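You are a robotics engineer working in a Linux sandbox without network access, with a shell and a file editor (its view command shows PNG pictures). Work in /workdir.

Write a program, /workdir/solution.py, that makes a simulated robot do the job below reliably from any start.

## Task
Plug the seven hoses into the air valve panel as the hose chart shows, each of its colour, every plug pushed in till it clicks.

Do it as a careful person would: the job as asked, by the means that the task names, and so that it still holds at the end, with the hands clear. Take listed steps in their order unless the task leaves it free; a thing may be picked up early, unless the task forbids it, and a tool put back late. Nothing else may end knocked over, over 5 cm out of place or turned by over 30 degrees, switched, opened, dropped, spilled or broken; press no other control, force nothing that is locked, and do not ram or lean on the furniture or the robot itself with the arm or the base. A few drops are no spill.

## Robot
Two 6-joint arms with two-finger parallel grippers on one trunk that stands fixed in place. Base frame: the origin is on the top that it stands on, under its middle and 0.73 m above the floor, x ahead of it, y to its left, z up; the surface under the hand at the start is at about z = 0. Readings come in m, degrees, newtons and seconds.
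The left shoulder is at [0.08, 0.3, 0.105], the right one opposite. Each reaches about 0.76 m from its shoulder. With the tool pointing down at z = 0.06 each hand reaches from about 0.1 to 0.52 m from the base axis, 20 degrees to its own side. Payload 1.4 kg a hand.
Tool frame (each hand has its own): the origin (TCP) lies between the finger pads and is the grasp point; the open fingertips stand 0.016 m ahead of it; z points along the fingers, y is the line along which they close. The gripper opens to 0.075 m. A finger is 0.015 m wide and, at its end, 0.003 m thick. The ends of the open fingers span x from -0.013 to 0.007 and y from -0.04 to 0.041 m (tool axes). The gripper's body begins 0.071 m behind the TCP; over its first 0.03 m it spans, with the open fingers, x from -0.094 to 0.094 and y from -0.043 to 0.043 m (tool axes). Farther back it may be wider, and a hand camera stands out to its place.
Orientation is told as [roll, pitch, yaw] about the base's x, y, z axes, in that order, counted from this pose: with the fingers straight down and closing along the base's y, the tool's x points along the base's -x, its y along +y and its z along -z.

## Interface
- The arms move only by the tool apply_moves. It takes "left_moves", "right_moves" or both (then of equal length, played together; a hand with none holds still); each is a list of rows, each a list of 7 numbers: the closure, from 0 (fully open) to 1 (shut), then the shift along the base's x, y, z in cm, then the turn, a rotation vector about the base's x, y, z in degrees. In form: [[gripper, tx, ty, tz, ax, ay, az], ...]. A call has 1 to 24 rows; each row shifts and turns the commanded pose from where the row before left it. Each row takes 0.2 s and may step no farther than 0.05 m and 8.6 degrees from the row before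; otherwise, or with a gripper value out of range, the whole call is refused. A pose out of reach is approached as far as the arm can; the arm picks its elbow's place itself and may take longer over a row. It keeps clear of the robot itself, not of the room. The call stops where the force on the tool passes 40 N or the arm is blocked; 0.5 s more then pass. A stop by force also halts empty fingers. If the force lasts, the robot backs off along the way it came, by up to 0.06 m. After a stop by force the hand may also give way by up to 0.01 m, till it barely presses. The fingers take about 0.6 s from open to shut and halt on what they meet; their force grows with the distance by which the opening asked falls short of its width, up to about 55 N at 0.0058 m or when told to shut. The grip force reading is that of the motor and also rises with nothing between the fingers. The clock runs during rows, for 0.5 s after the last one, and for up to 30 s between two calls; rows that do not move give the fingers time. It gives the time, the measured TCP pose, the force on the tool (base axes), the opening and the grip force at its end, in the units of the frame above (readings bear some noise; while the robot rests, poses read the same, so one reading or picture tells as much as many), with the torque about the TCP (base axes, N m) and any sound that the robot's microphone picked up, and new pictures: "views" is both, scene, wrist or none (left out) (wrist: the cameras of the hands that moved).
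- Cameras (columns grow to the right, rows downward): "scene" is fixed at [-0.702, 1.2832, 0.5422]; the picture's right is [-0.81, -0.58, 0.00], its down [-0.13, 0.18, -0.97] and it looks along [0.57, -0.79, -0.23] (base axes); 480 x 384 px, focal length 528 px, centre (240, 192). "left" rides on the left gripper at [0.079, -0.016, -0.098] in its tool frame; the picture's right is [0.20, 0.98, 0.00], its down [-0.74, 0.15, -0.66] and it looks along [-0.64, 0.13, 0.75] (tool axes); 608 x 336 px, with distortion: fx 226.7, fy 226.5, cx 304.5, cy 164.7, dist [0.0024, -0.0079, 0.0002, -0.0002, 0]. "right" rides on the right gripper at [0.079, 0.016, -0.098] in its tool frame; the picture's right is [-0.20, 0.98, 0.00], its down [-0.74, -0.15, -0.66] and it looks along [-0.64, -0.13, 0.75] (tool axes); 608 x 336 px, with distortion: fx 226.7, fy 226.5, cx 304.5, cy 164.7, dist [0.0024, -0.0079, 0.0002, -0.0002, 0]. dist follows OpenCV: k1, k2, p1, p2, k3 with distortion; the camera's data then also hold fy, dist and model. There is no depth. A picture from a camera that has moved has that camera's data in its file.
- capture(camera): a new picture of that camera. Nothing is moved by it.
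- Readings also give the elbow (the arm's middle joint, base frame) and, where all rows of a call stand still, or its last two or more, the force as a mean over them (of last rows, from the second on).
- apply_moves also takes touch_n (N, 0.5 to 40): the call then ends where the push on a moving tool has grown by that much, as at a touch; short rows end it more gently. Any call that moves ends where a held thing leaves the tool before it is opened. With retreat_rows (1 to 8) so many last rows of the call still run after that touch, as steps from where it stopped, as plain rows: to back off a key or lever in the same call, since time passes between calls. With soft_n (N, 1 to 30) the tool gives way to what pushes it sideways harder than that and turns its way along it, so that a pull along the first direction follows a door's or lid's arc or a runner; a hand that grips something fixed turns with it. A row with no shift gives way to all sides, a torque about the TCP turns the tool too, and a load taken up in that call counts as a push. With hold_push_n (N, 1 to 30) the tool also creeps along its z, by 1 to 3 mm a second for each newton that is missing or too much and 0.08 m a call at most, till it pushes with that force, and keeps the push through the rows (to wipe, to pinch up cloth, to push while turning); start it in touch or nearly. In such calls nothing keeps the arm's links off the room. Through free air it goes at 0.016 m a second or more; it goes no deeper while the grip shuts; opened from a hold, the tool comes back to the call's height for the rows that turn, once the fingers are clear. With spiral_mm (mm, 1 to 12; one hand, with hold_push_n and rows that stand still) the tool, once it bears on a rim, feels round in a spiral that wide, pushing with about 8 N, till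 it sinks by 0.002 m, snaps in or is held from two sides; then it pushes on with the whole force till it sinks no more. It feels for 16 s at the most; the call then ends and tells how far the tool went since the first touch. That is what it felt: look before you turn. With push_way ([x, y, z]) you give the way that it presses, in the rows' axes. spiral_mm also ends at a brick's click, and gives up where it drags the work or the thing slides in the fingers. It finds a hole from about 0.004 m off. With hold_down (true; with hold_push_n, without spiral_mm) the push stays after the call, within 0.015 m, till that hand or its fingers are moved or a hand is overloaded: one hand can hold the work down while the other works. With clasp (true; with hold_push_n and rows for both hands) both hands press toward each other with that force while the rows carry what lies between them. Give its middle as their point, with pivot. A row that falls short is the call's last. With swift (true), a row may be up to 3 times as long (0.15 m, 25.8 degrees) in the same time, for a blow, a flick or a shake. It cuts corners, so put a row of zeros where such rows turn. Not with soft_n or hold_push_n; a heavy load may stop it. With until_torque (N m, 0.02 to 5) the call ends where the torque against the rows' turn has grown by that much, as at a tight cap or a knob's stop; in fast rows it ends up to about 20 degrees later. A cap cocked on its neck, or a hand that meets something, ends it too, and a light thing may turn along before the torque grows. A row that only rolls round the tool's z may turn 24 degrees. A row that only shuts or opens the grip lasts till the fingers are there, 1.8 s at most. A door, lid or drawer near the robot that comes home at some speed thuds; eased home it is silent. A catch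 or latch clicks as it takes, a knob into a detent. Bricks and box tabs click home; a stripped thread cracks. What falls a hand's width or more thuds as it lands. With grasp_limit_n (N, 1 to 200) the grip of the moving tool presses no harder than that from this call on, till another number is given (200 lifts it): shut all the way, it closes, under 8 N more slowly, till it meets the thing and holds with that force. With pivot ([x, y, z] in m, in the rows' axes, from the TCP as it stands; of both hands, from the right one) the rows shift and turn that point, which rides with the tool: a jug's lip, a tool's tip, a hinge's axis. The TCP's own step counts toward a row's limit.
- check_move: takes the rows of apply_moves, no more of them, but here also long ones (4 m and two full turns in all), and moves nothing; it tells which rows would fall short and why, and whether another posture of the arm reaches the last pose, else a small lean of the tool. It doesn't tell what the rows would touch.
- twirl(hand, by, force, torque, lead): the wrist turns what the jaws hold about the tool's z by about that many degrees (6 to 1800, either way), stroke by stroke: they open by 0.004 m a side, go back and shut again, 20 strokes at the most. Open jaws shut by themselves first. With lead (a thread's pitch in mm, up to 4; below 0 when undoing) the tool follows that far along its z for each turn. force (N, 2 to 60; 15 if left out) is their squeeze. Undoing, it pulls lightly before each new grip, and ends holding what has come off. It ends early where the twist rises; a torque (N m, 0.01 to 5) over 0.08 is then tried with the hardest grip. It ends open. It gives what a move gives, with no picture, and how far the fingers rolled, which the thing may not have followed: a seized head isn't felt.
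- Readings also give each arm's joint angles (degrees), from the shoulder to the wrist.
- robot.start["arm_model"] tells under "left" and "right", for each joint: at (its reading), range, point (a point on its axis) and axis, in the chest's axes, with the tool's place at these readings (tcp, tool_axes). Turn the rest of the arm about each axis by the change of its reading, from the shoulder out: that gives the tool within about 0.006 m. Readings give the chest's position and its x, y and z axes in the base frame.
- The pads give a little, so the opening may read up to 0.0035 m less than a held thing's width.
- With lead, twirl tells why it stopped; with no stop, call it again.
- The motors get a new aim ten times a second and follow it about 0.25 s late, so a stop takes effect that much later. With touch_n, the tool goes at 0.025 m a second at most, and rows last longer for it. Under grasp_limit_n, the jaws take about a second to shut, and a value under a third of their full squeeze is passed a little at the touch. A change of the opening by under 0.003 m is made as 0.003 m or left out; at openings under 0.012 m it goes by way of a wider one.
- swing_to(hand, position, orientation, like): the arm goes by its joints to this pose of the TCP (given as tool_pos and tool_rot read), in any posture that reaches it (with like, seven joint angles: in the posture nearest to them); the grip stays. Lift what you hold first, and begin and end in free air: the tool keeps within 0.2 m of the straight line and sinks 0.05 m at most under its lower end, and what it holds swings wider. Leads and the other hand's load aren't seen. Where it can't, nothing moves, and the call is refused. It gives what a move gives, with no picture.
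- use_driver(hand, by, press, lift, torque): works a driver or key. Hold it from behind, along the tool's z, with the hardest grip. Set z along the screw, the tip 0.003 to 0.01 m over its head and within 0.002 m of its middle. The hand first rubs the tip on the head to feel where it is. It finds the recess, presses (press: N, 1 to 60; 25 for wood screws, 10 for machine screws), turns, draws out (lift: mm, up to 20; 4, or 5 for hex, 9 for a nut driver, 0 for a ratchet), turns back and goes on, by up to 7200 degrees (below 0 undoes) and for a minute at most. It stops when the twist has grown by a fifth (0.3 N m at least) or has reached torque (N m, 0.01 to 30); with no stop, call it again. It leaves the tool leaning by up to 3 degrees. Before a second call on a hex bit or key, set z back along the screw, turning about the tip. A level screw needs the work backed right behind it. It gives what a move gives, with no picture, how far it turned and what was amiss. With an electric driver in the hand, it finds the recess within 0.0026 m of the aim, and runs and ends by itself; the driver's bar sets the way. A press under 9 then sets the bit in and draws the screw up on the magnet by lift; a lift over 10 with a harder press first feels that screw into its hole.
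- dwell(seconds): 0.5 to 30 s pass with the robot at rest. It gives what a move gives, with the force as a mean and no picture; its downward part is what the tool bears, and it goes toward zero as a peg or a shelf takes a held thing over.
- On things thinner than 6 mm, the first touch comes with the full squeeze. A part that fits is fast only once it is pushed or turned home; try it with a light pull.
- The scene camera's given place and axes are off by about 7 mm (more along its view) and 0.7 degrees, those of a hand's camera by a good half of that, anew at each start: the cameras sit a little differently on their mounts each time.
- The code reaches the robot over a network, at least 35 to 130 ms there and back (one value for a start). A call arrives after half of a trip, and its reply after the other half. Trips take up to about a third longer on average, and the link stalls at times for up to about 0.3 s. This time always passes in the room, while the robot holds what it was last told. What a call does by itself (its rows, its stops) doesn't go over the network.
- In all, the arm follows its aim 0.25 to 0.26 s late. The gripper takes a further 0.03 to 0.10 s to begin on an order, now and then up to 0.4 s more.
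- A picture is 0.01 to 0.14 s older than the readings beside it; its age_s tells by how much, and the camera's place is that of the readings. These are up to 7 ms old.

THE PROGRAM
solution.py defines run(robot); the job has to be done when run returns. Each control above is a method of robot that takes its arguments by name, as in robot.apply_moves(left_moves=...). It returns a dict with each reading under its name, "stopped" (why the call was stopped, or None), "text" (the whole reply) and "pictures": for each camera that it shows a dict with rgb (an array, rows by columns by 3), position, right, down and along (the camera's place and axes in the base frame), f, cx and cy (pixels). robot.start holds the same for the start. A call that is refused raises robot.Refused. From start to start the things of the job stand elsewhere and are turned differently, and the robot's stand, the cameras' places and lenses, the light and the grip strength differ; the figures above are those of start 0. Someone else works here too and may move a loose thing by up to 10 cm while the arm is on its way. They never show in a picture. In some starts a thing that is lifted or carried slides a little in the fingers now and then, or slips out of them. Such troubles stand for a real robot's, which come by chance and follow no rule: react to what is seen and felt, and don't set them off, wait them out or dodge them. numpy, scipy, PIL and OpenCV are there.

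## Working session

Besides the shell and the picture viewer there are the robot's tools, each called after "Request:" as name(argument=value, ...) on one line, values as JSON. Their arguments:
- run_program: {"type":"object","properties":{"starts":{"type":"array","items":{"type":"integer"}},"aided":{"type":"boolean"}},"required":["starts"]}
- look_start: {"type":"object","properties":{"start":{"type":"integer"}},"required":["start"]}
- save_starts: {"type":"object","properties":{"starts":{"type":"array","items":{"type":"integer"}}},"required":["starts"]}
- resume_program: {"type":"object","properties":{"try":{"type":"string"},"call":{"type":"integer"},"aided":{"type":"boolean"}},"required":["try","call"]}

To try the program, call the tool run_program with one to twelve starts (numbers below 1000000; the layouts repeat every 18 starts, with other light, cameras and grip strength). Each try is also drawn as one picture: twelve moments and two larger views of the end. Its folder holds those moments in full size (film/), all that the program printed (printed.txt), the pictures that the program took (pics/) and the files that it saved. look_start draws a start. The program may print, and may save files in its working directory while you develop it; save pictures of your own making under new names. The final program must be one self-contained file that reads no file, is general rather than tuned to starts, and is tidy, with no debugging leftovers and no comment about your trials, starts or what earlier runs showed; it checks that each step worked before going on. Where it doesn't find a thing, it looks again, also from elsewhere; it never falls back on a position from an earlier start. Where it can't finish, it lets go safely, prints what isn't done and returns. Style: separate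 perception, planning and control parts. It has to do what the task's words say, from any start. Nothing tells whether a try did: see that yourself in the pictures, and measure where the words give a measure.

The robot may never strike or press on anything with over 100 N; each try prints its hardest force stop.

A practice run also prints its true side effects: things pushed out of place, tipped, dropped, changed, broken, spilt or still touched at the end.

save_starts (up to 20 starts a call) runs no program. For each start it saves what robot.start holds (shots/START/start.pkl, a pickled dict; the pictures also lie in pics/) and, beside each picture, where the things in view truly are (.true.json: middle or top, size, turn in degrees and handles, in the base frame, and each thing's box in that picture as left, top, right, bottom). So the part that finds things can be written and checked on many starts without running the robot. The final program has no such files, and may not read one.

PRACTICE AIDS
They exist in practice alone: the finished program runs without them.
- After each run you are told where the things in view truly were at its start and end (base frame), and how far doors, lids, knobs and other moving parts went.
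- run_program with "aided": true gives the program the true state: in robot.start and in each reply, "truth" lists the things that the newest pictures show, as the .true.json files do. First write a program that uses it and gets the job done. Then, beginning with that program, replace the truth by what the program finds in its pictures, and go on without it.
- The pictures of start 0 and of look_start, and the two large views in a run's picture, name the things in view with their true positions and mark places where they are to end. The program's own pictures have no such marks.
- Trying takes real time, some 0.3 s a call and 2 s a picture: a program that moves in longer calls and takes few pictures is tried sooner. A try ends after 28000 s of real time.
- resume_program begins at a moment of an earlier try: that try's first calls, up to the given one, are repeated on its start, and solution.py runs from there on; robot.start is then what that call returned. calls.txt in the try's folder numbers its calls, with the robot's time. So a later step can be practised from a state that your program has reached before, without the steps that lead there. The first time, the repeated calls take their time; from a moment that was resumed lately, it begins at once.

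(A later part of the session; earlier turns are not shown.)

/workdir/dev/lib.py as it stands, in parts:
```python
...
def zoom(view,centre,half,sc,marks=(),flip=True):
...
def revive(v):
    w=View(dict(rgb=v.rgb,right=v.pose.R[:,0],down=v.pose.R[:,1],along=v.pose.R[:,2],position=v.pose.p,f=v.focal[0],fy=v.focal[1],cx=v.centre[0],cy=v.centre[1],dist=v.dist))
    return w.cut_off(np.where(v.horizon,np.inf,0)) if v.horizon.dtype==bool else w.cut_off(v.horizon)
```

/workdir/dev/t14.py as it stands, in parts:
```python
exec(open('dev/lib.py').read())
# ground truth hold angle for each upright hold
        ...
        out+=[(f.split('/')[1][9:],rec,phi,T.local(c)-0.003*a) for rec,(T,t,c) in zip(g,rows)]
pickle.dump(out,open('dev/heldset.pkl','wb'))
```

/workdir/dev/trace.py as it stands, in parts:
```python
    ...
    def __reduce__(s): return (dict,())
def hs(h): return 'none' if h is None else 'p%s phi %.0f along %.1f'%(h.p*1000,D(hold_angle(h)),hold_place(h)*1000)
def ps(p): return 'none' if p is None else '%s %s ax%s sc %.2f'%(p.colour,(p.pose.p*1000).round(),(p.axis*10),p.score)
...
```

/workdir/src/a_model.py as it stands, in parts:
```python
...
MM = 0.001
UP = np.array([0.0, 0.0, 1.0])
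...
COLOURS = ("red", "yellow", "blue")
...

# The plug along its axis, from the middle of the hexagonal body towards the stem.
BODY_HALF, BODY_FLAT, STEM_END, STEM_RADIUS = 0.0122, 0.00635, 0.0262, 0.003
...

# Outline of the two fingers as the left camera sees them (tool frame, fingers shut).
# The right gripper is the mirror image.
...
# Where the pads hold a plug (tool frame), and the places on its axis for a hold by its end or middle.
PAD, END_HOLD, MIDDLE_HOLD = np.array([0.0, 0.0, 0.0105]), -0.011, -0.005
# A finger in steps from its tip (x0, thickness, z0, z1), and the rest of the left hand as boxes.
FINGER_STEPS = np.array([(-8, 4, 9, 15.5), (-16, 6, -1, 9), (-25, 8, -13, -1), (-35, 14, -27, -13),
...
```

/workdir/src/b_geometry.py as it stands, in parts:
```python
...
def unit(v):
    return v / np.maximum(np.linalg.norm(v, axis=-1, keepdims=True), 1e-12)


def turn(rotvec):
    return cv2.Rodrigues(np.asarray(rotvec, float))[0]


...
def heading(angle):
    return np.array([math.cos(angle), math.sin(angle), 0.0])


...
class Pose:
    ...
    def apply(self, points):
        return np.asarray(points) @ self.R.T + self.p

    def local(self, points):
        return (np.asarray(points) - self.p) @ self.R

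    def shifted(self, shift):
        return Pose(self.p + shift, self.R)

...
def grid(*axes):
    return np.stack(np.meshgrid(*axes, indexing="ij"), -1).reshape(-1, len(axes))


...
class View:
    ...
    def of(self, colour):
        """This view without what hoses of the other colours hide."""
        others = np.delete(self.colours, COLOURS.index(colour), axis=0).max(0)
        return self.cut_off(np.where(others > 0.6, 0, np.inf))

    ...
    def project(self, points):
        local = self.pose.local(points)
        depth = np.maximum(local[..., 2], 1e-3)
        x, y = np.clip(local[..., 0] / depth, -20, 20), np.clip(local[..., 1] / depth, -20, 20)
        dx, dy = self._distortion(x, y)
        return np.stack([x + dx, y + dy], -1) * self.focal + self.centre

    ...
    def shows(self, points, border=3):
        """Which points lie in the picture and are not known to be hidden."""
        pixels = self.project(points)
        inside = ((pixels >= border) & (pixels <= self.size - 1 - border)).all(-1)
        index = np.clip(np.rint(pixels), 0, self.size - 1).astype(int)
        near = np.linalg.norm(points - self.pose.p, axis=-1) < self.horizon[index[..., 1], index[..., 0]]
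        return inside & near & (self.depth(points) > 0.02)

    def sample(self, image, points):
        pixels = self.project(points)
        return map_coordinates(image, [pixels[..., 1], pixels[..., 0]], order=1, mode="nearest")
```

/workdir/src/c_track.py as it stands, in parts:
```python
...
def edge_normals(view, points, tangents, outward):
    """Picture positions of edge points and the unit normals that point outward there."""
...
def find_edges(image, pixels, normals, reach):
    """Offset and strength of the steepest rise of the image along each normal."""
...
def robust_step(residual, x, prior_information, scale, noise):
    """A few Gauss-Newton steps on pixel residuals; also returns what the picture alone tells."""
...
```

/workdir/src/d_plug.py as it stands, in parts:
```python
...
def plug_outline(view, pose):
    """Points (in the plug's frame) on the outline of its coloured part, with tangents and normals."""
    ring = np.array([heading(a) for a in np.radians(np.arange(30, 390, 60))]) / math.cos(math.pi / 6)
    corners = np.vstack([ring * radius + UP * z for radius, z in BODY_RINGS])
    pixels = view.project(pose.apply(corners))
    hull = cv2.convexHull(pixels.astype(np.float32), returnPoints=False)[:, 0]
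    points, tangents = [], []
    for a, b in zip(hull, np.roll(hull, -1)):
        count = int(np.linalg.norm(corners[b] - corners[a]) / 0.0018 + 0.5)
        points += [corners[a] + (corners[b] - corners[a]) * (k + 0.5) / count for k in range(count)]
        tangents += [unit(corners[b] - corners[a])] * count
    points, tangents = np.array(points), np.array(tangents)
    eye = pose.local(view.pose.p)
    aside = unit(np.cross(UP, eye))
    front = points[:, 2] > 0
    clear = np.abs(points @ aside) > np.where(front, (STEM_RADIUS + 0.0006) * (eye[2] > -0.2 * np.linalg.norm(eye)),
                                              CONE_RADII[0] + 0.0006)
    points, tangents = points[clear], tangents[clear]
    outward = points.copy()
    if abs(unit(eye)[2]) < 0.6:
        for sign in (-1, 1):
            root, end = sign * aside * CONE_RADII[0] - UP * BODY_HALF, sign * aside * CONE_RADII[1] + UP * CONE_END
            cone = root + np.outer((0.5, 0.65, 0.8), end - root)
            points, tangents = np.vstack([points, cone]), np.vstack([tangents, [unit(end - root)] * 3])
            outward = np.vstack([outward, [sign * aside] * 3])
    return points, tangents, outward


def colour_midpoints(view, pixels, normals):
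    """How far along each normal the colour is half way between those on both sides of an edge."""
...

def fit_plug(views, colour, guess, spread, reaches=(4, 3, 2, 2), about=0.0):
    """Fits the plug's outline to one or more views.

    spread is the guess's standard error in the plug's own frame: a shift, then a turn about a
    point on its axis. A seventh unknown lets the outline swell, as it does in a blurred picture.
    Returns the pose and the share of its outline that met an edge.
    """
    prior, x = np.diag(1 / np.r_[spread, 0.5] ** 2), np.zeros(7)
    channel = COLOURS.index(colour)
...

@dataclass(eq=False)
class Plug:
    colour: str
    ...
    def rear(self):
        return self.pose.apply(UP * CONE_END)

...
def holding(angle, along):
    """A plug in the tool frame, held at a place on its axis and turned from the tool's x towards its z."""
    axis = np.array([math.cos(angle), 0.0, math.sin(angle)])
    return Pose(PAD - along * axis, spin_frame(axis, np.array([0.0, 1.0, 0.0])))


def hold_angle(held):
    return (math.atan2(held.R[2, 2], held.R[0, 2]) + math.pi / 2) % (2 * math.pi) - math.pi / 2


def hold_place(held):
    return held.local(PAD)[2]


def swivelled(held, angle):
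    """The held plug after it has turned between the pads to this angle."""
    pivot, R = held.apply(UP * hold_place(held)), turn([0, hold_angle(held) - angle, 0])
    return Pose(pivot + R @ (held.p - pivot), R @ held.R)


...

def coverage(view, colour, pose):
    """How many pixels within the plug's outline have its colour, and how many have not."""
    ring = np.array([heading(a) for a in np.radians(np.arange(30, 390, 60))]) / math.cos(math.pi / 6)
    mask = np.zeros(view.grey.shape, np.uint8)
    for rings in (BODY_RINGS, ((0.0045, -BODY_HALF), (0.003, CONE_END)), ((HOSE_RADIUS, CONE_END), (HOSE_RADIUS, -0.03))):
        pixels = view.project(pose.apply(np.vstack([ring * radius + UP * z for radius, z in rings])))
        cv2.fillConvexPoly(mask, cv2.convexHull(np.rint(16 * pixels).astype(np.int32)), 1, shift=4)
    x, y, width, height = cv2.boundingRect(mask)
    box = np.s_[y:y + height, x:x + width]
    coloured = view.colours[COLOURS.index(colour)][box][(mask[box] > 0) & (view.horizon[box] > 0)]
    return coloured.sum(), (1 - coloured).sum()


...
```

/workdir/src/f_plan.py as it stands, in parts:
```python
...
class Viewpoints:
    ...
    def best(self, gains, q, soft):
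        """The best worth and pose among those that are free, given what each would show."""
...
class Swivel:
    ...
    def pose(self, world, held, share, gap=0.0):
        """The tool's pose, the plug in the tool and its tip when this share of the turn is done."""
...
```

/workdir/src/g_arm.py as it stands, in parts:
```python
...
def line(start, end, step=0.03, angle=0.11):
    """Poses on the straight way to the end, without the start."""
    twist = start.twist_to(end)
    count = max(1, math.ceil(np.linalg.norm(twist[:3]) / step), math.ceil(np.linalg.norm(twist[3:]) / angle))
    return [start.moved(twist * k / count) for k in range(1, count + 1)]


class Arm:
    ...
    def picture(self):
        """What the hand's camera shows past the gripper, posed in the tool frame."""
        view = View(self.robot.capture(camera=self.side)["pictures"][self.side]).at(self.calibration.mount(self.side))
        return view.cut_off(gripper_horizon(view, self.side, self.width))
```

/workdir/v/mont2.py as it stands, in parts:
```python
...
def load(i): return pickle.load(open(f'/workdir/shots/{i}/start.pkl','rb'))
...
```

```bash
cd /workdir; python3 - <<'E'
import re
p='src/a_model.py'; s=open(p).read()
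old=s[s.index('# The plug along its axis'):s.index('# Outline of the two fingers')]
new='''# The plug along its axis, from the middle of the eight-sided body towards the stem.
BODY_HALF, BODY_FLAT, STEM_END, STEM_RADIUS = 0.012, 0.0065, 0.026, 0.003
BODY_RINGS = ((0.006, BODY_HALF), (BODY_FLAT, 0.0115), (BODY_FLAT, -0.0115), (0.006, -BODY_HALF))
CONE_END, CONE_RADII, HOSE_RADIUS = -0.020, (0.005, 0.0033), 0.002
OCTAGON = np.array([(math.cos(a), math.sin(a), 0.0) for a in np.radians(np.arange(22.5, 360, 45))]) / 0.9239

'''
open(p,'w').write(s.replace(old,new))
p='src/d_plug.py'; s=open(p).read()
s=s.replace('''    ring = np.array([heading(a) for a in np.radians(np.arange(30, 390, 60))]) / math.cos(math.pi / 6)
''','').replace('ring * radius','OCTAGON * radius')
open(p,'w').write(s)
E
cat > dev/t15.py <<'E'
exec(open('dev/lib.py').read())
S=pickle.load(open('dev/heldset.pkl','rb')); ims=[]; plot=np.full((900,1500,3),255,np.uint8); k=0
for name,(n,side,v,colour,exp,tool,truth,w),phi,c in S:
    if not 50<phi<120: continue
    v=revive(v); best=None
    for al in np.arange(-14,-4,1.0):
      for ac in (-2,0,2):
        g=holding(math.radians(phi),al*MM).shifted(np.array([ac*MM,0,0])); h,m=coverage(v.of(colour),colour,g)
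        if best is None or h-1.5*m>best[0]: best=(h-1.5*m,g)
    g=best[1]
    # depth from the true height
    ray=unit(g.p-v.pose.p); g=g.shifted(ray*(c[2]-g.p[2])/ray[2])
    P,share=fit_plug([v.of(colour)],colour,g,(0.001,0.001,0.0007,0.002,0.02,0.05),(3,2,2))
    e=P.local(v.pose.p); u=np.array([0,np.sign(e[1]),0.])
    s=np.arange(-24,-4,0.2)*MM
    prof=np.mean([v.sample(np.log(v.grey+5),P.apply(u*BODY_FLAT+np.array([x,0,0])+s[:,None]*UP)) for x in (-0.0015,0,0.0015)],0)
    s2=np.arange(18,34,0.2)*MM
    prof2=np.mean([v.sample(np.log(v.grey+5),P.apply(u*STEM_RADIUS+np.array([x,0,0])+s2[:,None]*UP)) for x in (-0.0007,0,0.0007)],0)
    ox,oy=(k%5)*300,(k//5)*150+50
    cv2.polylines(plot,[np.c_[ox+(s/MM+24)*8,oy-(prof-prof[-1])*60].astype(np.int32)],False,(0,0,255))
    cv2.polylines(plot,[np.c_[ox+165+(s2/MM-18)*8,oy+20-(prof2-prof2[25])*40].astype(np.int32)],False,(255,0,0))
    for x in (ox+12*8,ox+165+64): cv2.line(plot,(x,oy-40),(x,oy+90),(0,160,0))
    cv2.putText(plot,'%s %d %.2f'%(name,n,share),(ox,oy-30),0,0.45,(0,0,0),1); k+=1
    rings=[P.apply(OCTAGON*0.9239*r+UP*z) for r,z in ((STEM_RADIUS,STEM_END),(CONE_RADII[0],-BODY_HALF),(CONE_RADII[1],CONE_END))]
    im=zoom(v,np.array([0,0,0.022]),(16,36),7,[(P.apply(plug_outline(v,P)[0]),(0,255,0)),(np.vstack(rings),(0,0,255)),(P.apply(OCTAGON*BODY_FLAT-UP*0.0115),(255,255,255))])
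    cv2.putText(im,'%s %d'%(name,n),(3,14),0,0.5,(0,255,0),1); ims.append(im)
cv2.imwrite('v/b.png',plot)
ims=[ims[i] for i in (0,3,5,6,8,10,12,15,18,19,21,22,24,25)]
cv2.imwrite('v/a.png',np.vstack([np.hstack(ims[k:k+7]) for k in range(0,len(ims),7)]))
E
python3 dev/t15.py
```

```text
(no output)
```

View /workdir/v/a.png

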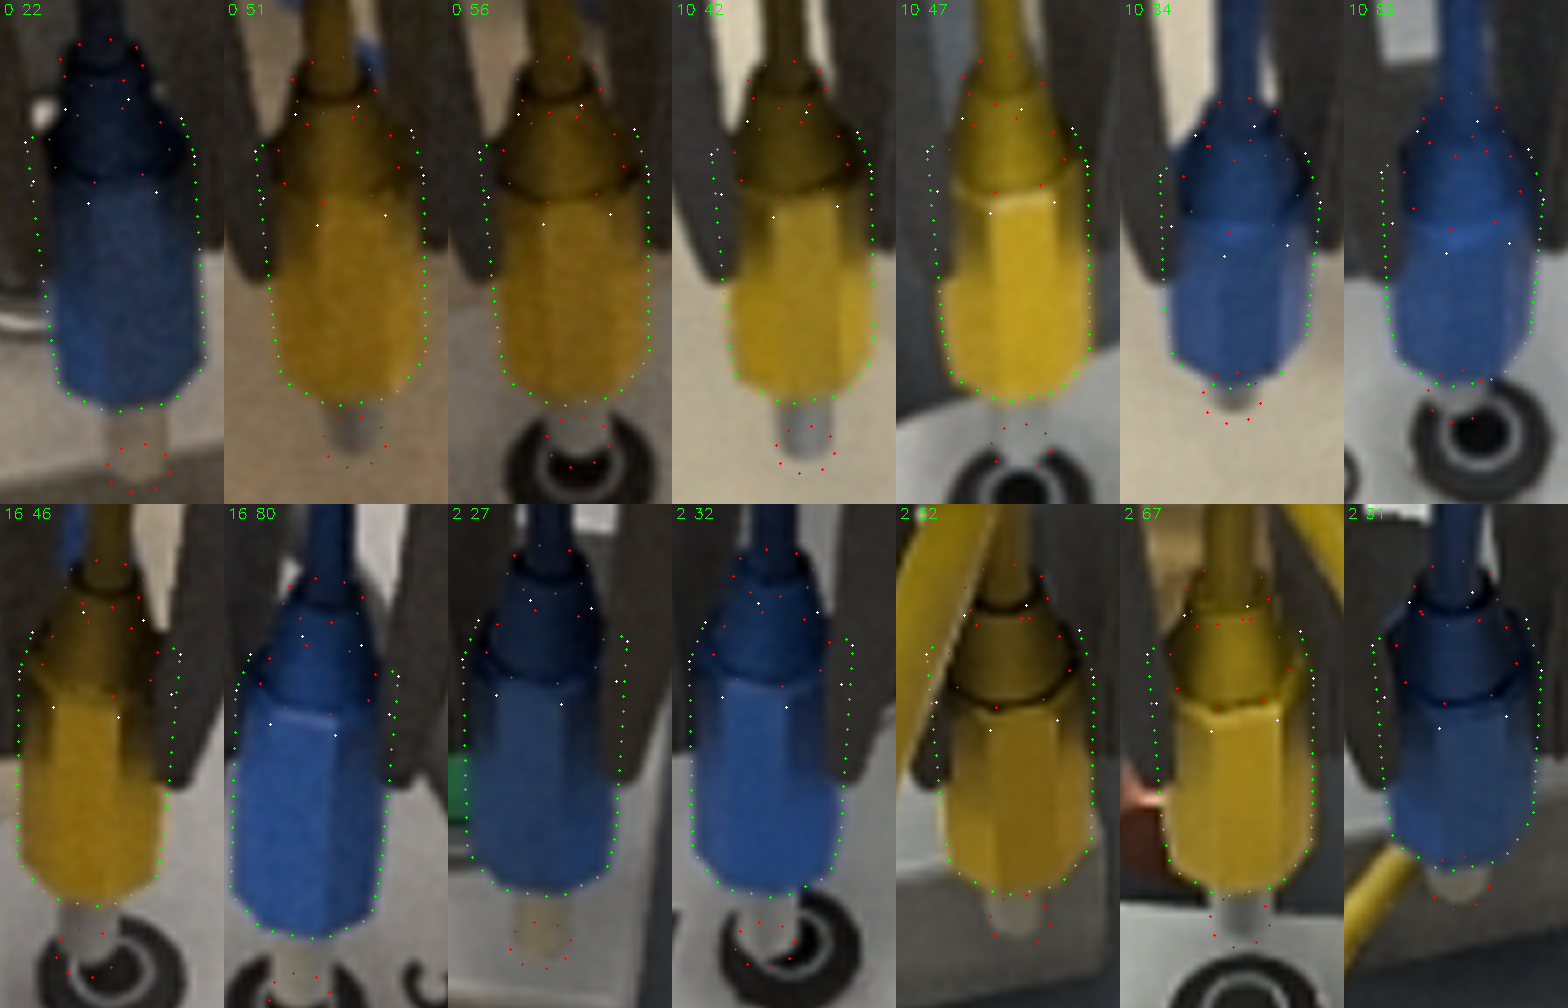

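View /workdir/v/b.png

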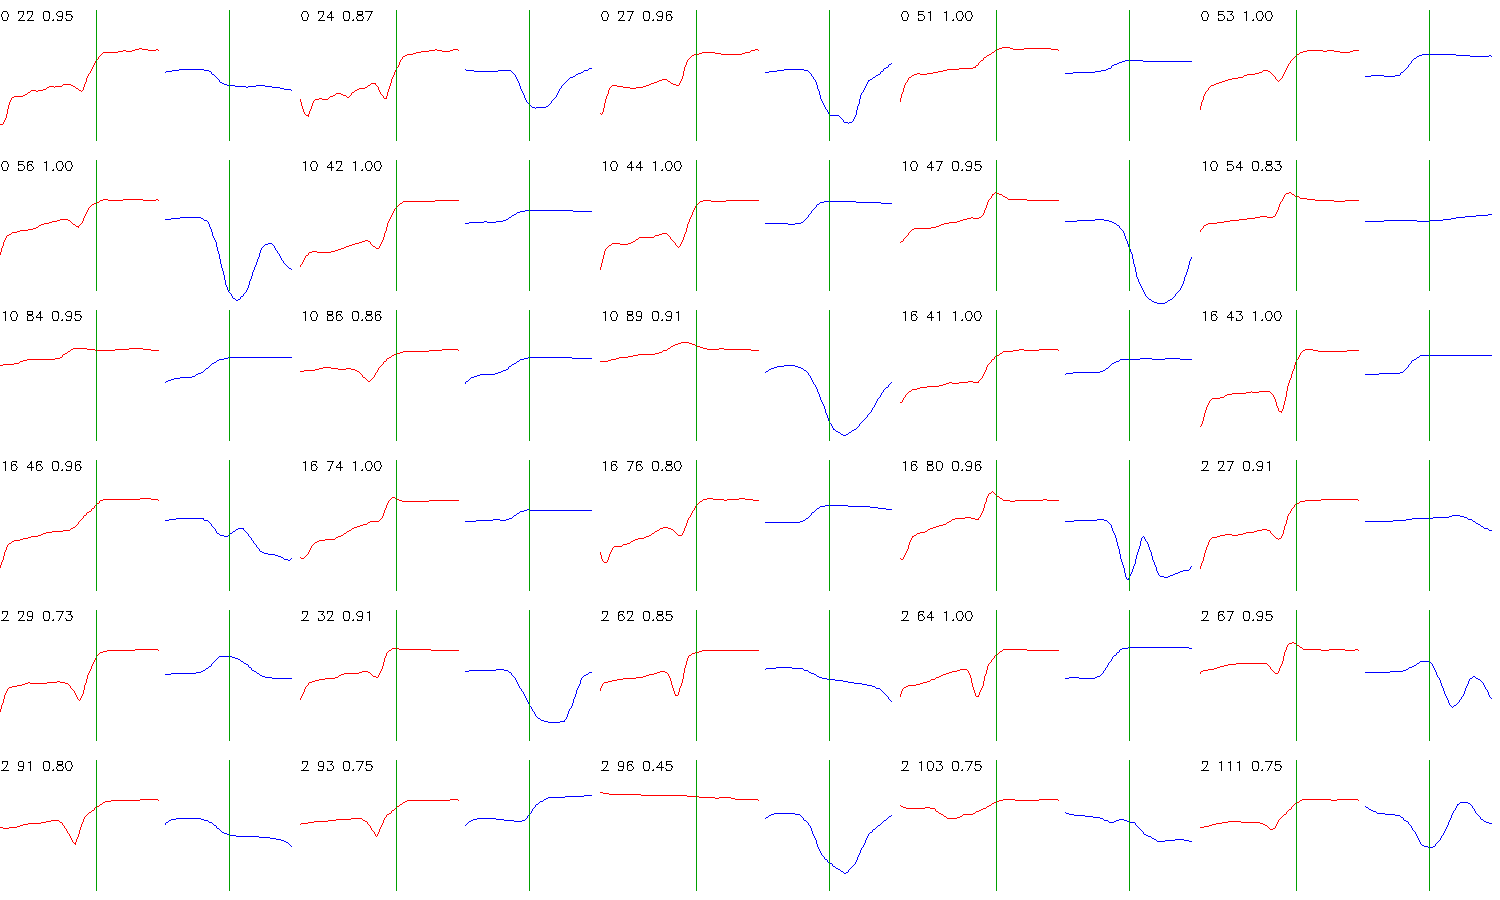

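```bash
cd /workdir; python3 - <<'E'
p='src/a_model.py'; s=open(p).read()
s=s.replace('''CONE_END, CONE_RADII, HOSE_RADIUS = -0.020, (0.005, 0.0033), 0.002
''','''CONE_END, CONE_RADII, HOSE_RADIUS, RIM_RADIUS, STEM_BEVEL = -0.020, (0.005, 0.0033), 0.002, 0.0056, 0.0015
''').replace('np.array([0.0, 0.0, 0.0105]), -0.011, -0.005','np.array([0.0005, 0.0, 0.0105]), -0.011, -0.005')
open(p,'w').write(s)
p='src/d_plug.py'; s=open(p).read()
a=s.index('def fit_plug('); b=s.index('@dataclass(eq=False)\nclass Plug')
s=s[:a]+'''def body_marks(view, colour, pose):
    """The outline of the coloured part, its inward directions, and the image that rises that way."""
    points, tangents, outward = plug_outline(view, pose)
    return points, tangents, -outward, view.colours[COLOURS.index(colour)], 0.1


def rim_marks(view, colour, pose):
    """The same for the rim where the light face towards the camera meets the shaded rear."""
    near = math.copysign(RIM_RADIUS, pose.local(view.pose.p)[1])
    points = grid(np.linspace(-0.0016, 0.0016, 5), [near], [-BODY_HALF])
    return points, np.tile([1.0, 0.0, 0.0], (5, 1)), np.tile(UP, (5, 1)), np.log(view.grey + 5), 0.05


def stem_marks(view, colour, pose):
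    """The same for the end of the bare stem, against whatever lies behind it."""
    near = math.copysign(1.0, pose.local(view.pose.p)[1])
    outward = np.array([heading(near * a) for a in np.radians((0, 20, 45, 70, 90, 110, 135, 160, 180))])
    points = STEM_RADIUS * outward + UP * (STEM_END - STEM_BEVEL)
    x, y = np.clip(np.rint(view.project(pose.apply(points[4] * (0, 0.5, 1)))), 0, view.size - 1).astype(int)
    unlike = np.linalg.norm(view.rgb.astype(np.float32) - view.rgb[y, x], axis=2) / (view.grey[y, x] + 40)
    return points, np.cross(UP, outward), outward, cv2.GaussianBlur(unlike, (0, 0), 0.5), 0.15


def fit_plug(views, colour, guess, spread, reaches=(4, 3, 2, 2), kinds=(body_marks,)):
    """Fits the plug's edges to one or more views.

    spread is the guess's standard error in the plug's own frame: a shift, then a turn. A seventh
    unknown lets the outline swell, as it does in a blurred picture. Returns the pose and the share
    of its edges that were met.
    """
    prior, x = np.diag(1 / np.r_[spread, 0.3] ** 2), np.zeros(7)
    for reach in reaches:
        pose, marks, count = guess @ Pose(x[:3], turn(x[3:6])), [], 0
        for view, kind in itertools.product(views, kinds):
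            points, tangents, rising, image, least = kind(view, colour, pose)
            keep = view.shows(pose.apply(points))
            if keep.any():
                pixels, normals = edge_normals(view, pose.apply(points[keep]), tangents[keep] @ pose.R.T,
                                               rising[keep] @ pose.R.T)
                offsets, rise = find_edges(image, pixels, normals, reach)
                if kind is not rim_marks:
                    offsets += colour_midpoints(view, pixels + offsets[:, None] * normals, normals)
                found = rise > least
                marks.append((view, points[keep][found], (pixels + offsets[:, None] * normals)[found], normals[found],
                              kind is body_marks))
                count += keep.sum()
        if sum(len(mark[1]) for mark in marks) < 8:
            return guess, 0.0

        def residual(t):
            moved = guess @ Pose(t[:3], turn(t[3:6]))
            return np.concatenate([((view.project(moved.apply(points)) - targets) * normals).sum(1) + swells * t[6]
                                   for view, points, targets, normals, swells in marks])

        x, _, errors = robust_step(residual, x, prior, 0.5 * reach + 0.2, 0.5)
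    return guess @ Pose(x[:3], turn(x[3:6])), float((np.abs(errors) < 0.7).sum() / max(count, 20))


'''+s[b:]
a=s.index('def coverage(')
s=s[:a]+'''def coverage(view, colour, pose, rings=BODY_RINGS):
    """How many pixels within the outline of the plug's body have its colour, and how many have not."""
    mask = np.zeros(view.grey.shape, np.uint8)
    pixels = view.project(pose.apply(np.vstack([OCTAGON * radius + UP * z for radius, z in rings])))
    hull = cv2.convexHull(np.rint(16 * pixels).astype(np.int32))
    cv2.fillConvexPoly(mask, hull, 1, shift=4)
    x, y, width, height = np.maximum(cv2.boundingRect(hull // 16), 0)
    box = np.s_[y:y + height + 1, x:x + width + 1]
    coloured = view.colours[COLOURS.index(colour)][box][(mask[box] > 0) & (view.horizon[box] > 0)]
    return coloured.sum(), (1 - coloured).sum()


def slid_to(view, held, miss):
    """The held plug, moved along the camera's line of sight until miss(plug) is zero."""
    step = MM * unit(held.apply(UP * BODY_HALF) - view.pose.p)
    return held.shifted(step * miss(held) / (miss(held) - miss(held.shifted(step))))


def off_pads(held):
    """How far the plug's axis passes from the middle of the pads."""
    return held.local(PAD)[1]


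def tilt_evidence(view, colour, held):
    """How well the rear rim, the cone's end and the stem's tip are seen where this pose puts them."""
    near = math.copysign(1.0, held.local(view.pose.p)[1])

    def rises(radius, places):
        points = held.apply(grid((-0.0013, 0.0, 0.0013), [near * radius], places))
        light = [np.log(view.sample(view.grey, points + way * 0.0008 * held.R[:, 2]) + 5) for way in (-1, 1)]
        return np.tanh((light[1] - light[0]).reshape(3, -1).mean(0) / 0.2)

    face = np.abs(rises(BODY_FLAT, np.arange(-0.009, 0.004, 0.001))).max()
    return (rises(RIM_RADIUS, [-BODY_HALF])[0] - 0.8 * face + 0.3 * abs(rises(CONE_RADII[1], [CONE_END])[0])
            + 0.4 * abs(rises(STEM_RADIUS, [STEM_END - STEM_BEVEL])[0]))


def fit_held_plug(view, colour, expected, miss):
    """The plug between the fingers, from a view posed in the tool frame, and whether it was seen clearly.

    One view does not tell how far away the plug is; miss(plug) is zero where that is right.
    Returns None for the plug if it is not there.
    """
    view, best = view.of(colour), (-np.inf, None, 0.0)
    for angle, along in grid(np.arange(-0.6, 0.61, 0.1), np.arange(-8, 9) * MM):
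        guess = swivelled(expected, hold_angle(expected) + angle) @ Pose(UP * along, np.eye(3))
        hits, misses = coverage(view, colour, guess)
        score = hits - 1.5 * misses - 12 * ((angle / 0.2) ** 2 + (along / 0.003) ** 2)
        if score > best[0]:
            best = (score, guess, hits / (hits + misses + 20))
    _, held, share = best
    if share < 0.6:
        return None, False
    if not UPRIGHT[0] < hold_angle(held) < UPRIGHT[1]:
        return held, False
    held, _ = fit_plug([view], colour, held, (0.0005, 0.002, 0.002, 0.01, 0.01, 0.03), (4, 3, 2))
    edge = held.apply([0.0, math.copysign(BODY_FLAT, held.local(view.pose.p)[1]), BODY_RINGS[1][1]])
    tilts = [Pose(edge + R @ (held.p - edge), R @ held.R) for R in map(turn, grid([0], np.arange(-0.5, 0.5, 0.015), [0]))]
    tilts = [slid_to(view, tilt, miss) for tilt in tilts]
    scores = [tilt_evidence(view, colour, tilt) - ((hold_angle(tilt) - hold_angle(expected)) / 0.6) ** 2
              for tilt in tilts]
    held = tilts[np.argmax(scores)]
    for _ in range(2):
        held, share = fit_plug([view], colour, held, (0.0006, 0.0005, 0.001, 0.03, 0.015, 0.1), (2,),
                               (body_marks, rim_marks, stem_marks))
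        held = slid_to(view, held, miss)
    body, around = (coverage(view, colour, held, ((radius, BODY_HALF + radius - BODY_FLAT), (radius, 0.0)))
                    for radius in (BODY_FLAT + MM, BODY_FLAT + 0.004))
    hidden = (around[0] - body[0]) / max(sum(around) - sum(body), 1.0)
    return held, bool(max(scores) > 0.4 and share > 0.6 and hidden < 0.2)
'''
s=s.replace("    return held, bool(","    global DBG; DBG=(max(scores),share,hidden)\n    return held, bool(")
open(p,'w').write(s)
p='src/a_model.py'; s=open(p).read()
s=s.replace('''# A finger in steps''','''# The angles in the tool at which a plug can be pushed into a socket.
UPRIGHT = np.radians((50, 112))
# A finger in steps''')
open(p,'w').write(s)
E
cat > dev/t16.py <<'E'
exec(open('dev/lib.py').read())
S=pickle.load(open('dev/heldset.pkl','rb')); ims=[]; E=[]
for name,(n,side,v,colour,exp,tool,truth,w),phi,c in S:
    v=revive(v); t=time.time(); DBG=None
    e=holding(math.radians(80),-0.009) if 50<phi<120 else exp
    P,ok=fit_held_plug(v,colour,e,off_pads); t=time.time()-t
    if P is None: print(name,n,'none'); continue
    print(name,n,colour,side,ok,'dphi %.1f'%(math.degrees(hold_angle(P))-phi),'p',P.p*1000,'dz %.1f'%((P.p-c)[2]*1000),'yaw %.1f'%math.degrees(P.R[1,2]),'along %.1f'%(hold_place(P)*1000),np.array(DBG or 0.),'%.2fs'%t)
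    if not 50<phi<120: continue
    im=zoom(v,np.array([0,0,0.022]),(14,33),6,[(P.apply(k(v,colour,P)[0]),col) for k,col in ((body_marks,(0,255,0)),(rim_marks,(255,255,255)),(stem_marks,(0,0,255)))])
    cv2.putText(im,'%s %d'%(name,n),(3,14),0,0.5,(0,255,0),1); ims.append(im)
cv2.imwrite('v/a.png',np.vstack([np.hstack(ims[k:k+10]) for k in range(0,len(ims),10)]))
E
python3 dev/t16.py
```

```text
0 16 blue right False dphi 0.0 p [-8.66  0.   13.08] dz -1.5 yaw 0.0 along -9.5 0.0 0.02s
0 22 blue right True dphi -0.9 p [ 3.08 -0.23 18.96] dz 0.8 yaw -0.5 along -8.8 [1.38 0.86 0.09] 0.07s
0 24 blue right True dphi -1.1 p [ 3.08 -0.58 18.91] dz 1.0 yaw 0.6 along -8.8 [1.44 0.89 0.09] 0.07s
0 27 blue right True dphi -1.7 p [ 3.18 -0.37 18.86] dz -0.3 yaw 0.2 along -8.8 [1.32 0.92 0.1 ] 0.08s
0 45 yellow right False dphi -9.7 p [12.66  0.    7.35] dz -2.3 yaw 0.0 along -12.5 0.0 0.02s
0 51 yellow right False dphi -1.8 p [ 2.34 -0.49 20.17] dz 0.8 yaw 0.5 along -9.8 [1.03 0.7  0.26] 0.08s
0 53 yellow right False dphi -0.2 p [ 2.13 -0.43 20.7 ] dz 2.1 yaw -0.3 along -10.3 [1.41 0.97 0.25] 0.08s
0 56 yellow right True dphi -0.9 p [ 2.23 -0.44 20.5 ] dz 1.1 yaw 0.0 along -10.2 [1.51 1.   0.14] 0.08s
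10 22 blue right False dphi 0.8 p [10.75  0.   10.6 ] dz -0.5 yaw 0.0 along -10.3 0.0 0.02s
10 36 yellow right False dphi -9.6 p [ 7.63  0.   11.6 ] dz 0.5 yaw 0.0 along -6.8 0.0 0.02s
10 42 yellow right True dphi 0.1 p [ 2.72 -0.47 19.85] dz -0.4 yaw -0.3 along -9.6 [1.4  0.95 0.1 ] 0.08s
10 44 yellow right True dphi 0.1 p [ 2.74 -0.49 19.85] dz -0.3 yaw -0.1 along -9.6 [1.42 0.97 0.1 ] 0.09s
10 47 yellow right True dphi -0.6 p [ 2.72 -0.28 19.52] dz -0.3 yaw -0.5 along -9.3 [1.53 0.86 0.1 ] 0.08s
10 54 yellow right True dphi -2.5 p [ 3.13 -0.4  19.64] dz -0.9 yaw 0.0 along -9.5 [1.09 0.68 0.11] 0.07s
10 78 blue right False dphi 0.8 p [10.9   0.   10.29] dz -2.6 yaw 0.0 along -10.4 0.0 0.02s
10 84 blue right True dphi -1.5 p [ 0.73 -0.7  21.58] dz -0.7 yaw -0.1 along -11.1 [0.7  0.83 0.13] 0.07s
10 86 blue right False dphi -0.6 p [ 0.5  -0.72 22.84] dz 0.6 yaw -0.3 along -12.3 [1.14 0.86 0.23] 0.07s
10 89 blue right True dphi -2.2 p [ 0.81 -0.67 21.92] dz 0.9 yaw 0.1 along -11.4 [0.95 0.94 0.16] 0.07s
16 17 blue left False dphi -5.5 p [9.33 0.   8.63] dz -3.4 yaw 0.0 along -9.0 0.0 0.02s
16 35 yellow left False dphi -6.1 p [9.15 0.   8.71] dz 0.6 yaw 0.0 along -8.8 0.0 0.02s
16 41 yellow left True dphi -0.0 p [ 2.6   0.27 18.98] dz 0.1 yaw -0.4 along -8.7 [1.24 0.91 0.12] 0.08s
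16 43 yellow left True dphi 0.3 p [ 2.58  0.3  19.07] dz 0.3 yaw -0.1 along -8.8 [1.37 0.97 0.11] 0.08s
16 46 yellow left True dphi -0.9 p [ 2.67  0.28 18.71] dz -0.6 yaw 0.2 along -8.5 [1.29 0.86 0.1 ] 0.08s
16 68 blue left False dphi -2.8 p [10.66  0.   10.96] dz 1.2 yaw 0.0 along -10.2 0.0 0.02s
16 74 blue left True dphi -1.9 p [ 4.46  0.68 21.17] dz 2.1 yaw -1.1 along -11.4 [1.31 0.9  0.09] 0.08s
16 76 blue left False dphi -1.1 p [ 4.36  0.69 21.31] dz 2.6 yaw -0.5 along -11.5 [1.34 0.88 0.24] 0.07s
16 80 blue left True dphi -1.9 p [ 4.46  0.71 21.22] dz 1.6 yaw -0.2 along -11.4 [1.51 0.92 0.09] 0.07s
2 21 blue left False dphi -0.5 p [-8.27  0.   12.33] dz -0.9 yaw 0.0 along -9.0 0.0 0.02s
2 27 blue left True dphi -1.8 p [ 2.47  0.62 18.5 ] dz 1.3 yaw -0.3 along -8.2 [1.26 0.7  0.1 ] 0.08s
2 29 blue left True dphi -0.7 p [ 2.35  0.73 18.6 ] dz 1.7 yaw -0.5 along -8.3 [1.4  0.86 0.1 ] 0.08s
2 32 blue left True dphi -1.5 p [ 2.4   0.56 18.46] dz 0.4 yaw -0.8 along -8.2 [1.59 0.92 0.09] 0.08s
2 56 yellow right False dphi 6.5 p [-7.92  0.   12.81] dz -2.0 yaw 0.0 along -8.5 0.0 0.02s
2 62 yellow right True dphi -0.6 p [ 1.49 -0.64 19.9 ] dz 1.1 yaw -0.0 along -9.5 [1.47 0.74 0.15] 0.08s
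2 64 yellow right True dphi -0.1 p [ 1.42 -0.6  19.88] dz 0.8 yaw 0.1 along -9.4 [1.5  0.85 0.13] 0.08s
2 67 yellow right True dphi -0.2 p [ 1.38 -0.12 19.85] dz 0.6 yaw -1.4 along -9.4 [1.37 0.84 0.16] 0.08s
2 85 blue right False dphi 6.2 p [-8.2   0.   11.29] dz -3.9 yaw 0.0 along -8.7 0.0 0.02s
2 91 blue right True dphi -0.6 p [ 0.5  -0.53 18.62] dz 0.4 yaw 0.2 along -8.1 [1.41 0.9  0.16] 0.08s
2 93 blue right True dphi -1.7 p [ 0.66 -0.24 18.74] dz 0.7 yaw -0.1 along -8.2 [1.36 0.73 0.15] 0.08s
2 96 blue right False dphi -23.4 p [ 1.64  0.6  13.22] dz -5.1 yaw 0.3 along -2.9 [0.58 0.27 0.36] 0.07s
2 103 blue right False dphi 1.3 p [ 0.23 -0.74 20.47] dz 1.8 yaw 0.5 along -10.0 [0.68 0.81 0.27] 0.08s
2 111 blue right True dphi -0.7 p [ 0.54 -0.3  18.85] dz 0.0 yaw -0.7 along -8.4 [1.33 0.83 0.16] 0.08s
```

View /workdir/v/a.png

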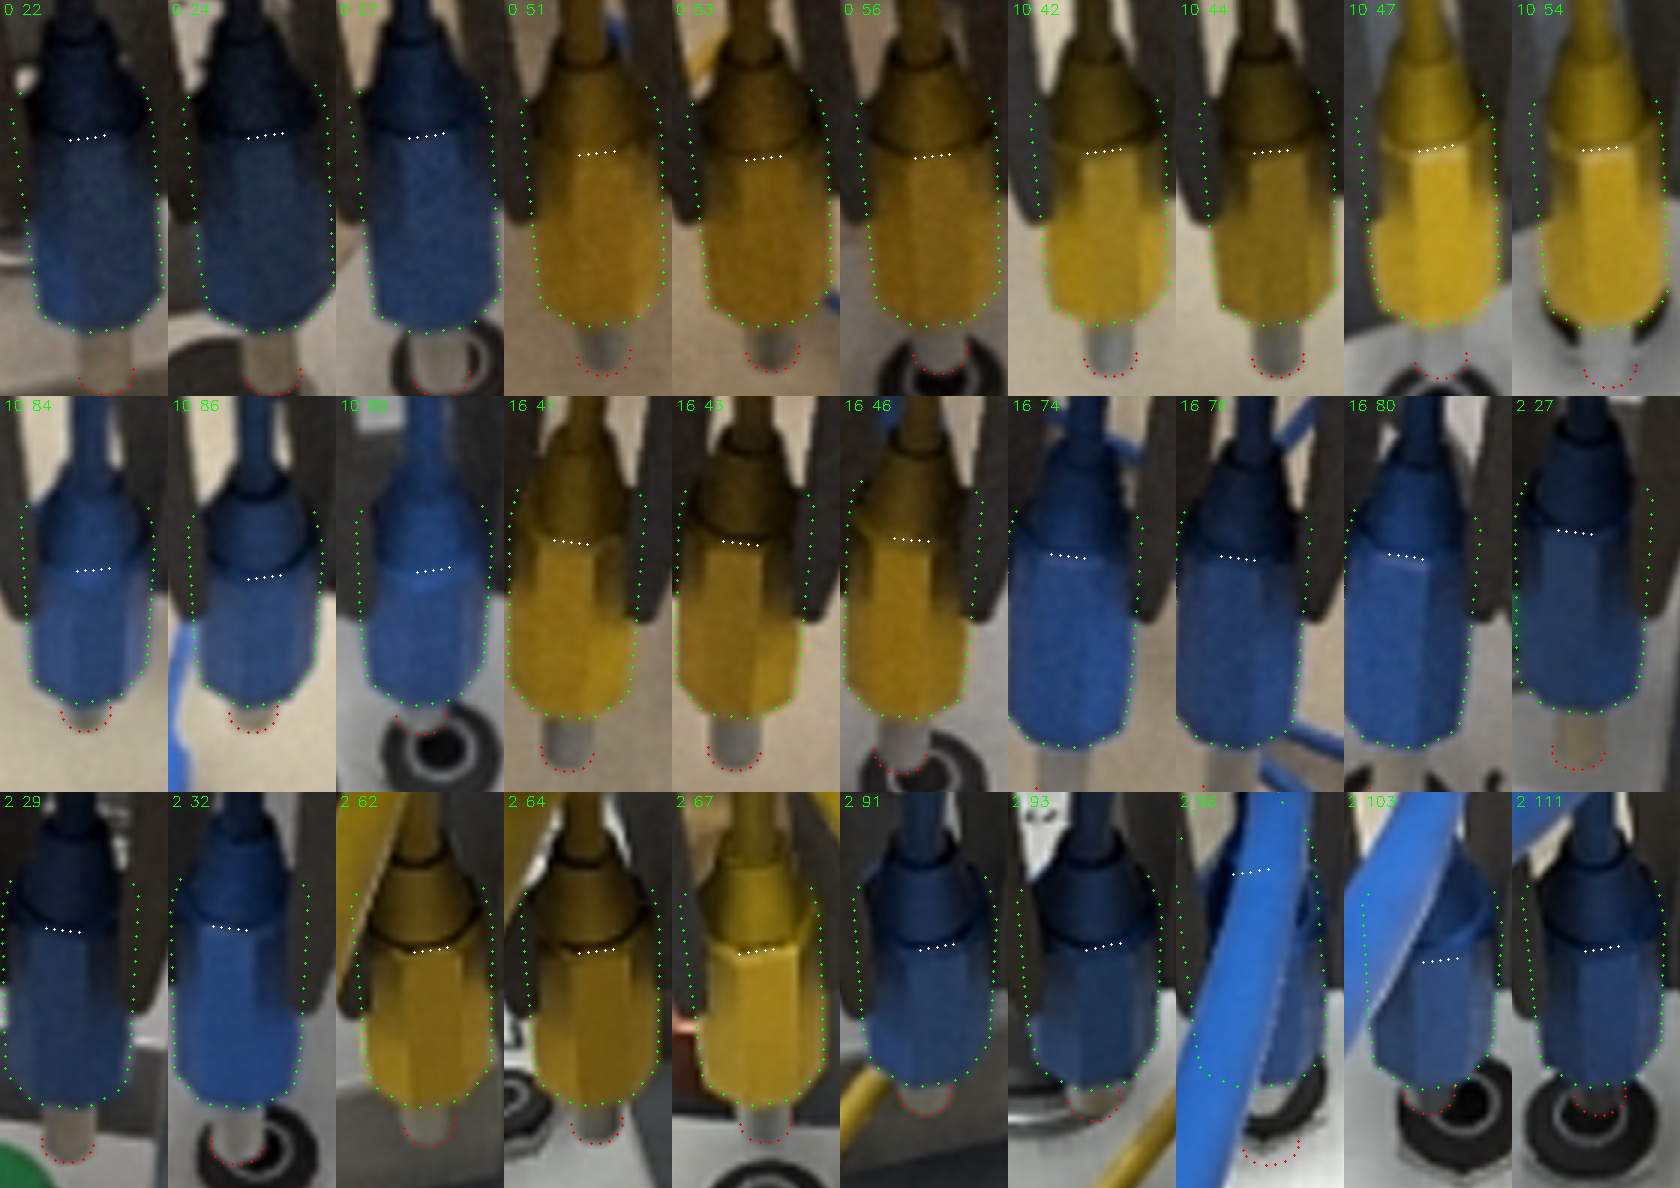

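```bash
cd /workdir; grep -h STOP runs/0*/dev.txt | cut -d']' -f2- | sort | uniq -c | sort -rn | head -8 | cut -c1-330
```

```text
      6    STOP stopped in row 5 (right hand): the force on the tool changed by as much as was asked; the commanded pose now l
      4 STOP stopped in row 11 (left hand): the force on the tool changed by as much as was asked; the commanded pose now lies on the row's line, as far along as the tool got
      3    STOP stopped in row 4 (right hand): the force on the tool changed by as much as was asked; the commanded pose now l
      3    STOP stopped in row 4 (left hand): the force on the tool changed by as much as was asked; the commanded pose now li
      2 STOP stopped in row 10 (left hand): the force on the tool changed by as much as was asked; the commanded pose now lies on the row's line, as far along as the tool got
      2  STOP stopped in row 7 (left hand): the force on the tool changed by as much as was asked; the commanded pose now lies on the row's line, as far along as the tool got
      2   STOP stopped in row 7 (left hand): the force on the tool changed by as much as was asked; the commanded pose now li
      2   STOP stopped in row 6 (right hand): the force on the tool changed by as much as was asked; the commanded pose now l
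```

```bash
cd /workdir; cat > dev/t17.py <<'E'
import pickle,numpy as np,sys
np.set_printoptions(suppress=True,precision=2,linewidth=200,floatmode='fixed',sign=' ')
for st in (2,5):
  o=pickle.load(open('runs/024_start%s/fric.pkl'%st,'rb'))
  for s in ('left','right'):
    for part in (o[:37],o[37:]):
      A=np.array([d[3][s][0] for d in part]); Q=np.array([d[3][s][1] for d in part]); L=A-Q; F=[];S=[];C=[]
      for j in range(6):
        P={1:[],-1:[]}; run=0; sg=0; age=0
        for k in range(1,len(part)):
            da=A[k,j]-A[k-1,j]
            if abs(da)>0.9: age=0
            else: age+=1
            if da and np.sign(da)!=sg: sg=np.sign(da); run=0
            run+=Q[k,j]-Q[k-1,j]
            if abs(run)>0.25 and age>=2: P[int(sg)].append(L[k,j])
        F.append((np.mean(P[1])-np.mean(P[-1]))/2); S.append((np.std(P[1])+np.std(P[-1]))/2); C.append((np.mean(P[1])+np.mean(P[-1]))/2)
      print(st,s[0],'F',np.array(F),'sd',np.array(S),'centre',np.array(C))
E
python3 dev/t17.py
```

```text
2 l F [ 0.35  0.88  1.04  0.75  0.54  0.51] sd [ 0.15  0.12  0.15  0.15  0.10  0.16] centre [ 0.10 -0.08 -0.31  0.05  0.12  0.09]
2 l F [ 0.36  0.97  0.76  0.73  0.54  0.41] sd [ 0.08  0.23  0.39  0.23  0.17  0.10] centre [-0.56  0.21 -1.23  2.59  1.00 -1.14]
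2 r F [ 0.39  0.95  0.92  0.64  0.61  0.64] sd [ 0.10  0.06  0.22  0.10  0.10  0.12] centre [ 0.03 -0.04 -0.12 -0.04  0.02 -0.00]
2 r F [ 0.47  1.13  0.44  0.88  0.61  0.72] sd [ 0.09  0.32  0.55  0.50  0.14  0.20] centre [-0.02 -0.18 -0.08  0.14  0.03  0.05]
5 l F [ 0.52  1.04  0.92  0.58  0.56  0.51] sd [ 0.11  0.09  0.07  0.11  0.13  0.11] centre [-0.06 -0.11 -0.20 -0.04 -0.00  0.00]
5 l F [ 0.44  1.17  0.76  1.07  0.59  0.45] sd [ 0.06  0.33  0.44  0.52  0.19  0.16] centre [-0.68  0.18 -1.02  2.92  1.00 -1.14]
5 r F [ 0.38  0.89  0.84  0.65  0.53  0.64] sd [ 0.12  0.17  0.15  0.10  0.18  0.17] centre [ 0.09 -0.08 -0.27 -0.00  0.01  0.02]
5 r F [ 0.42  1.07  0.65  0.77  0.57  0.60] sd [ 0.07  0.30  0.48  0.42  0.13  0.13] centre [-0.04 -0.15 -0.15  0.02 -0.11 -0.03]
```

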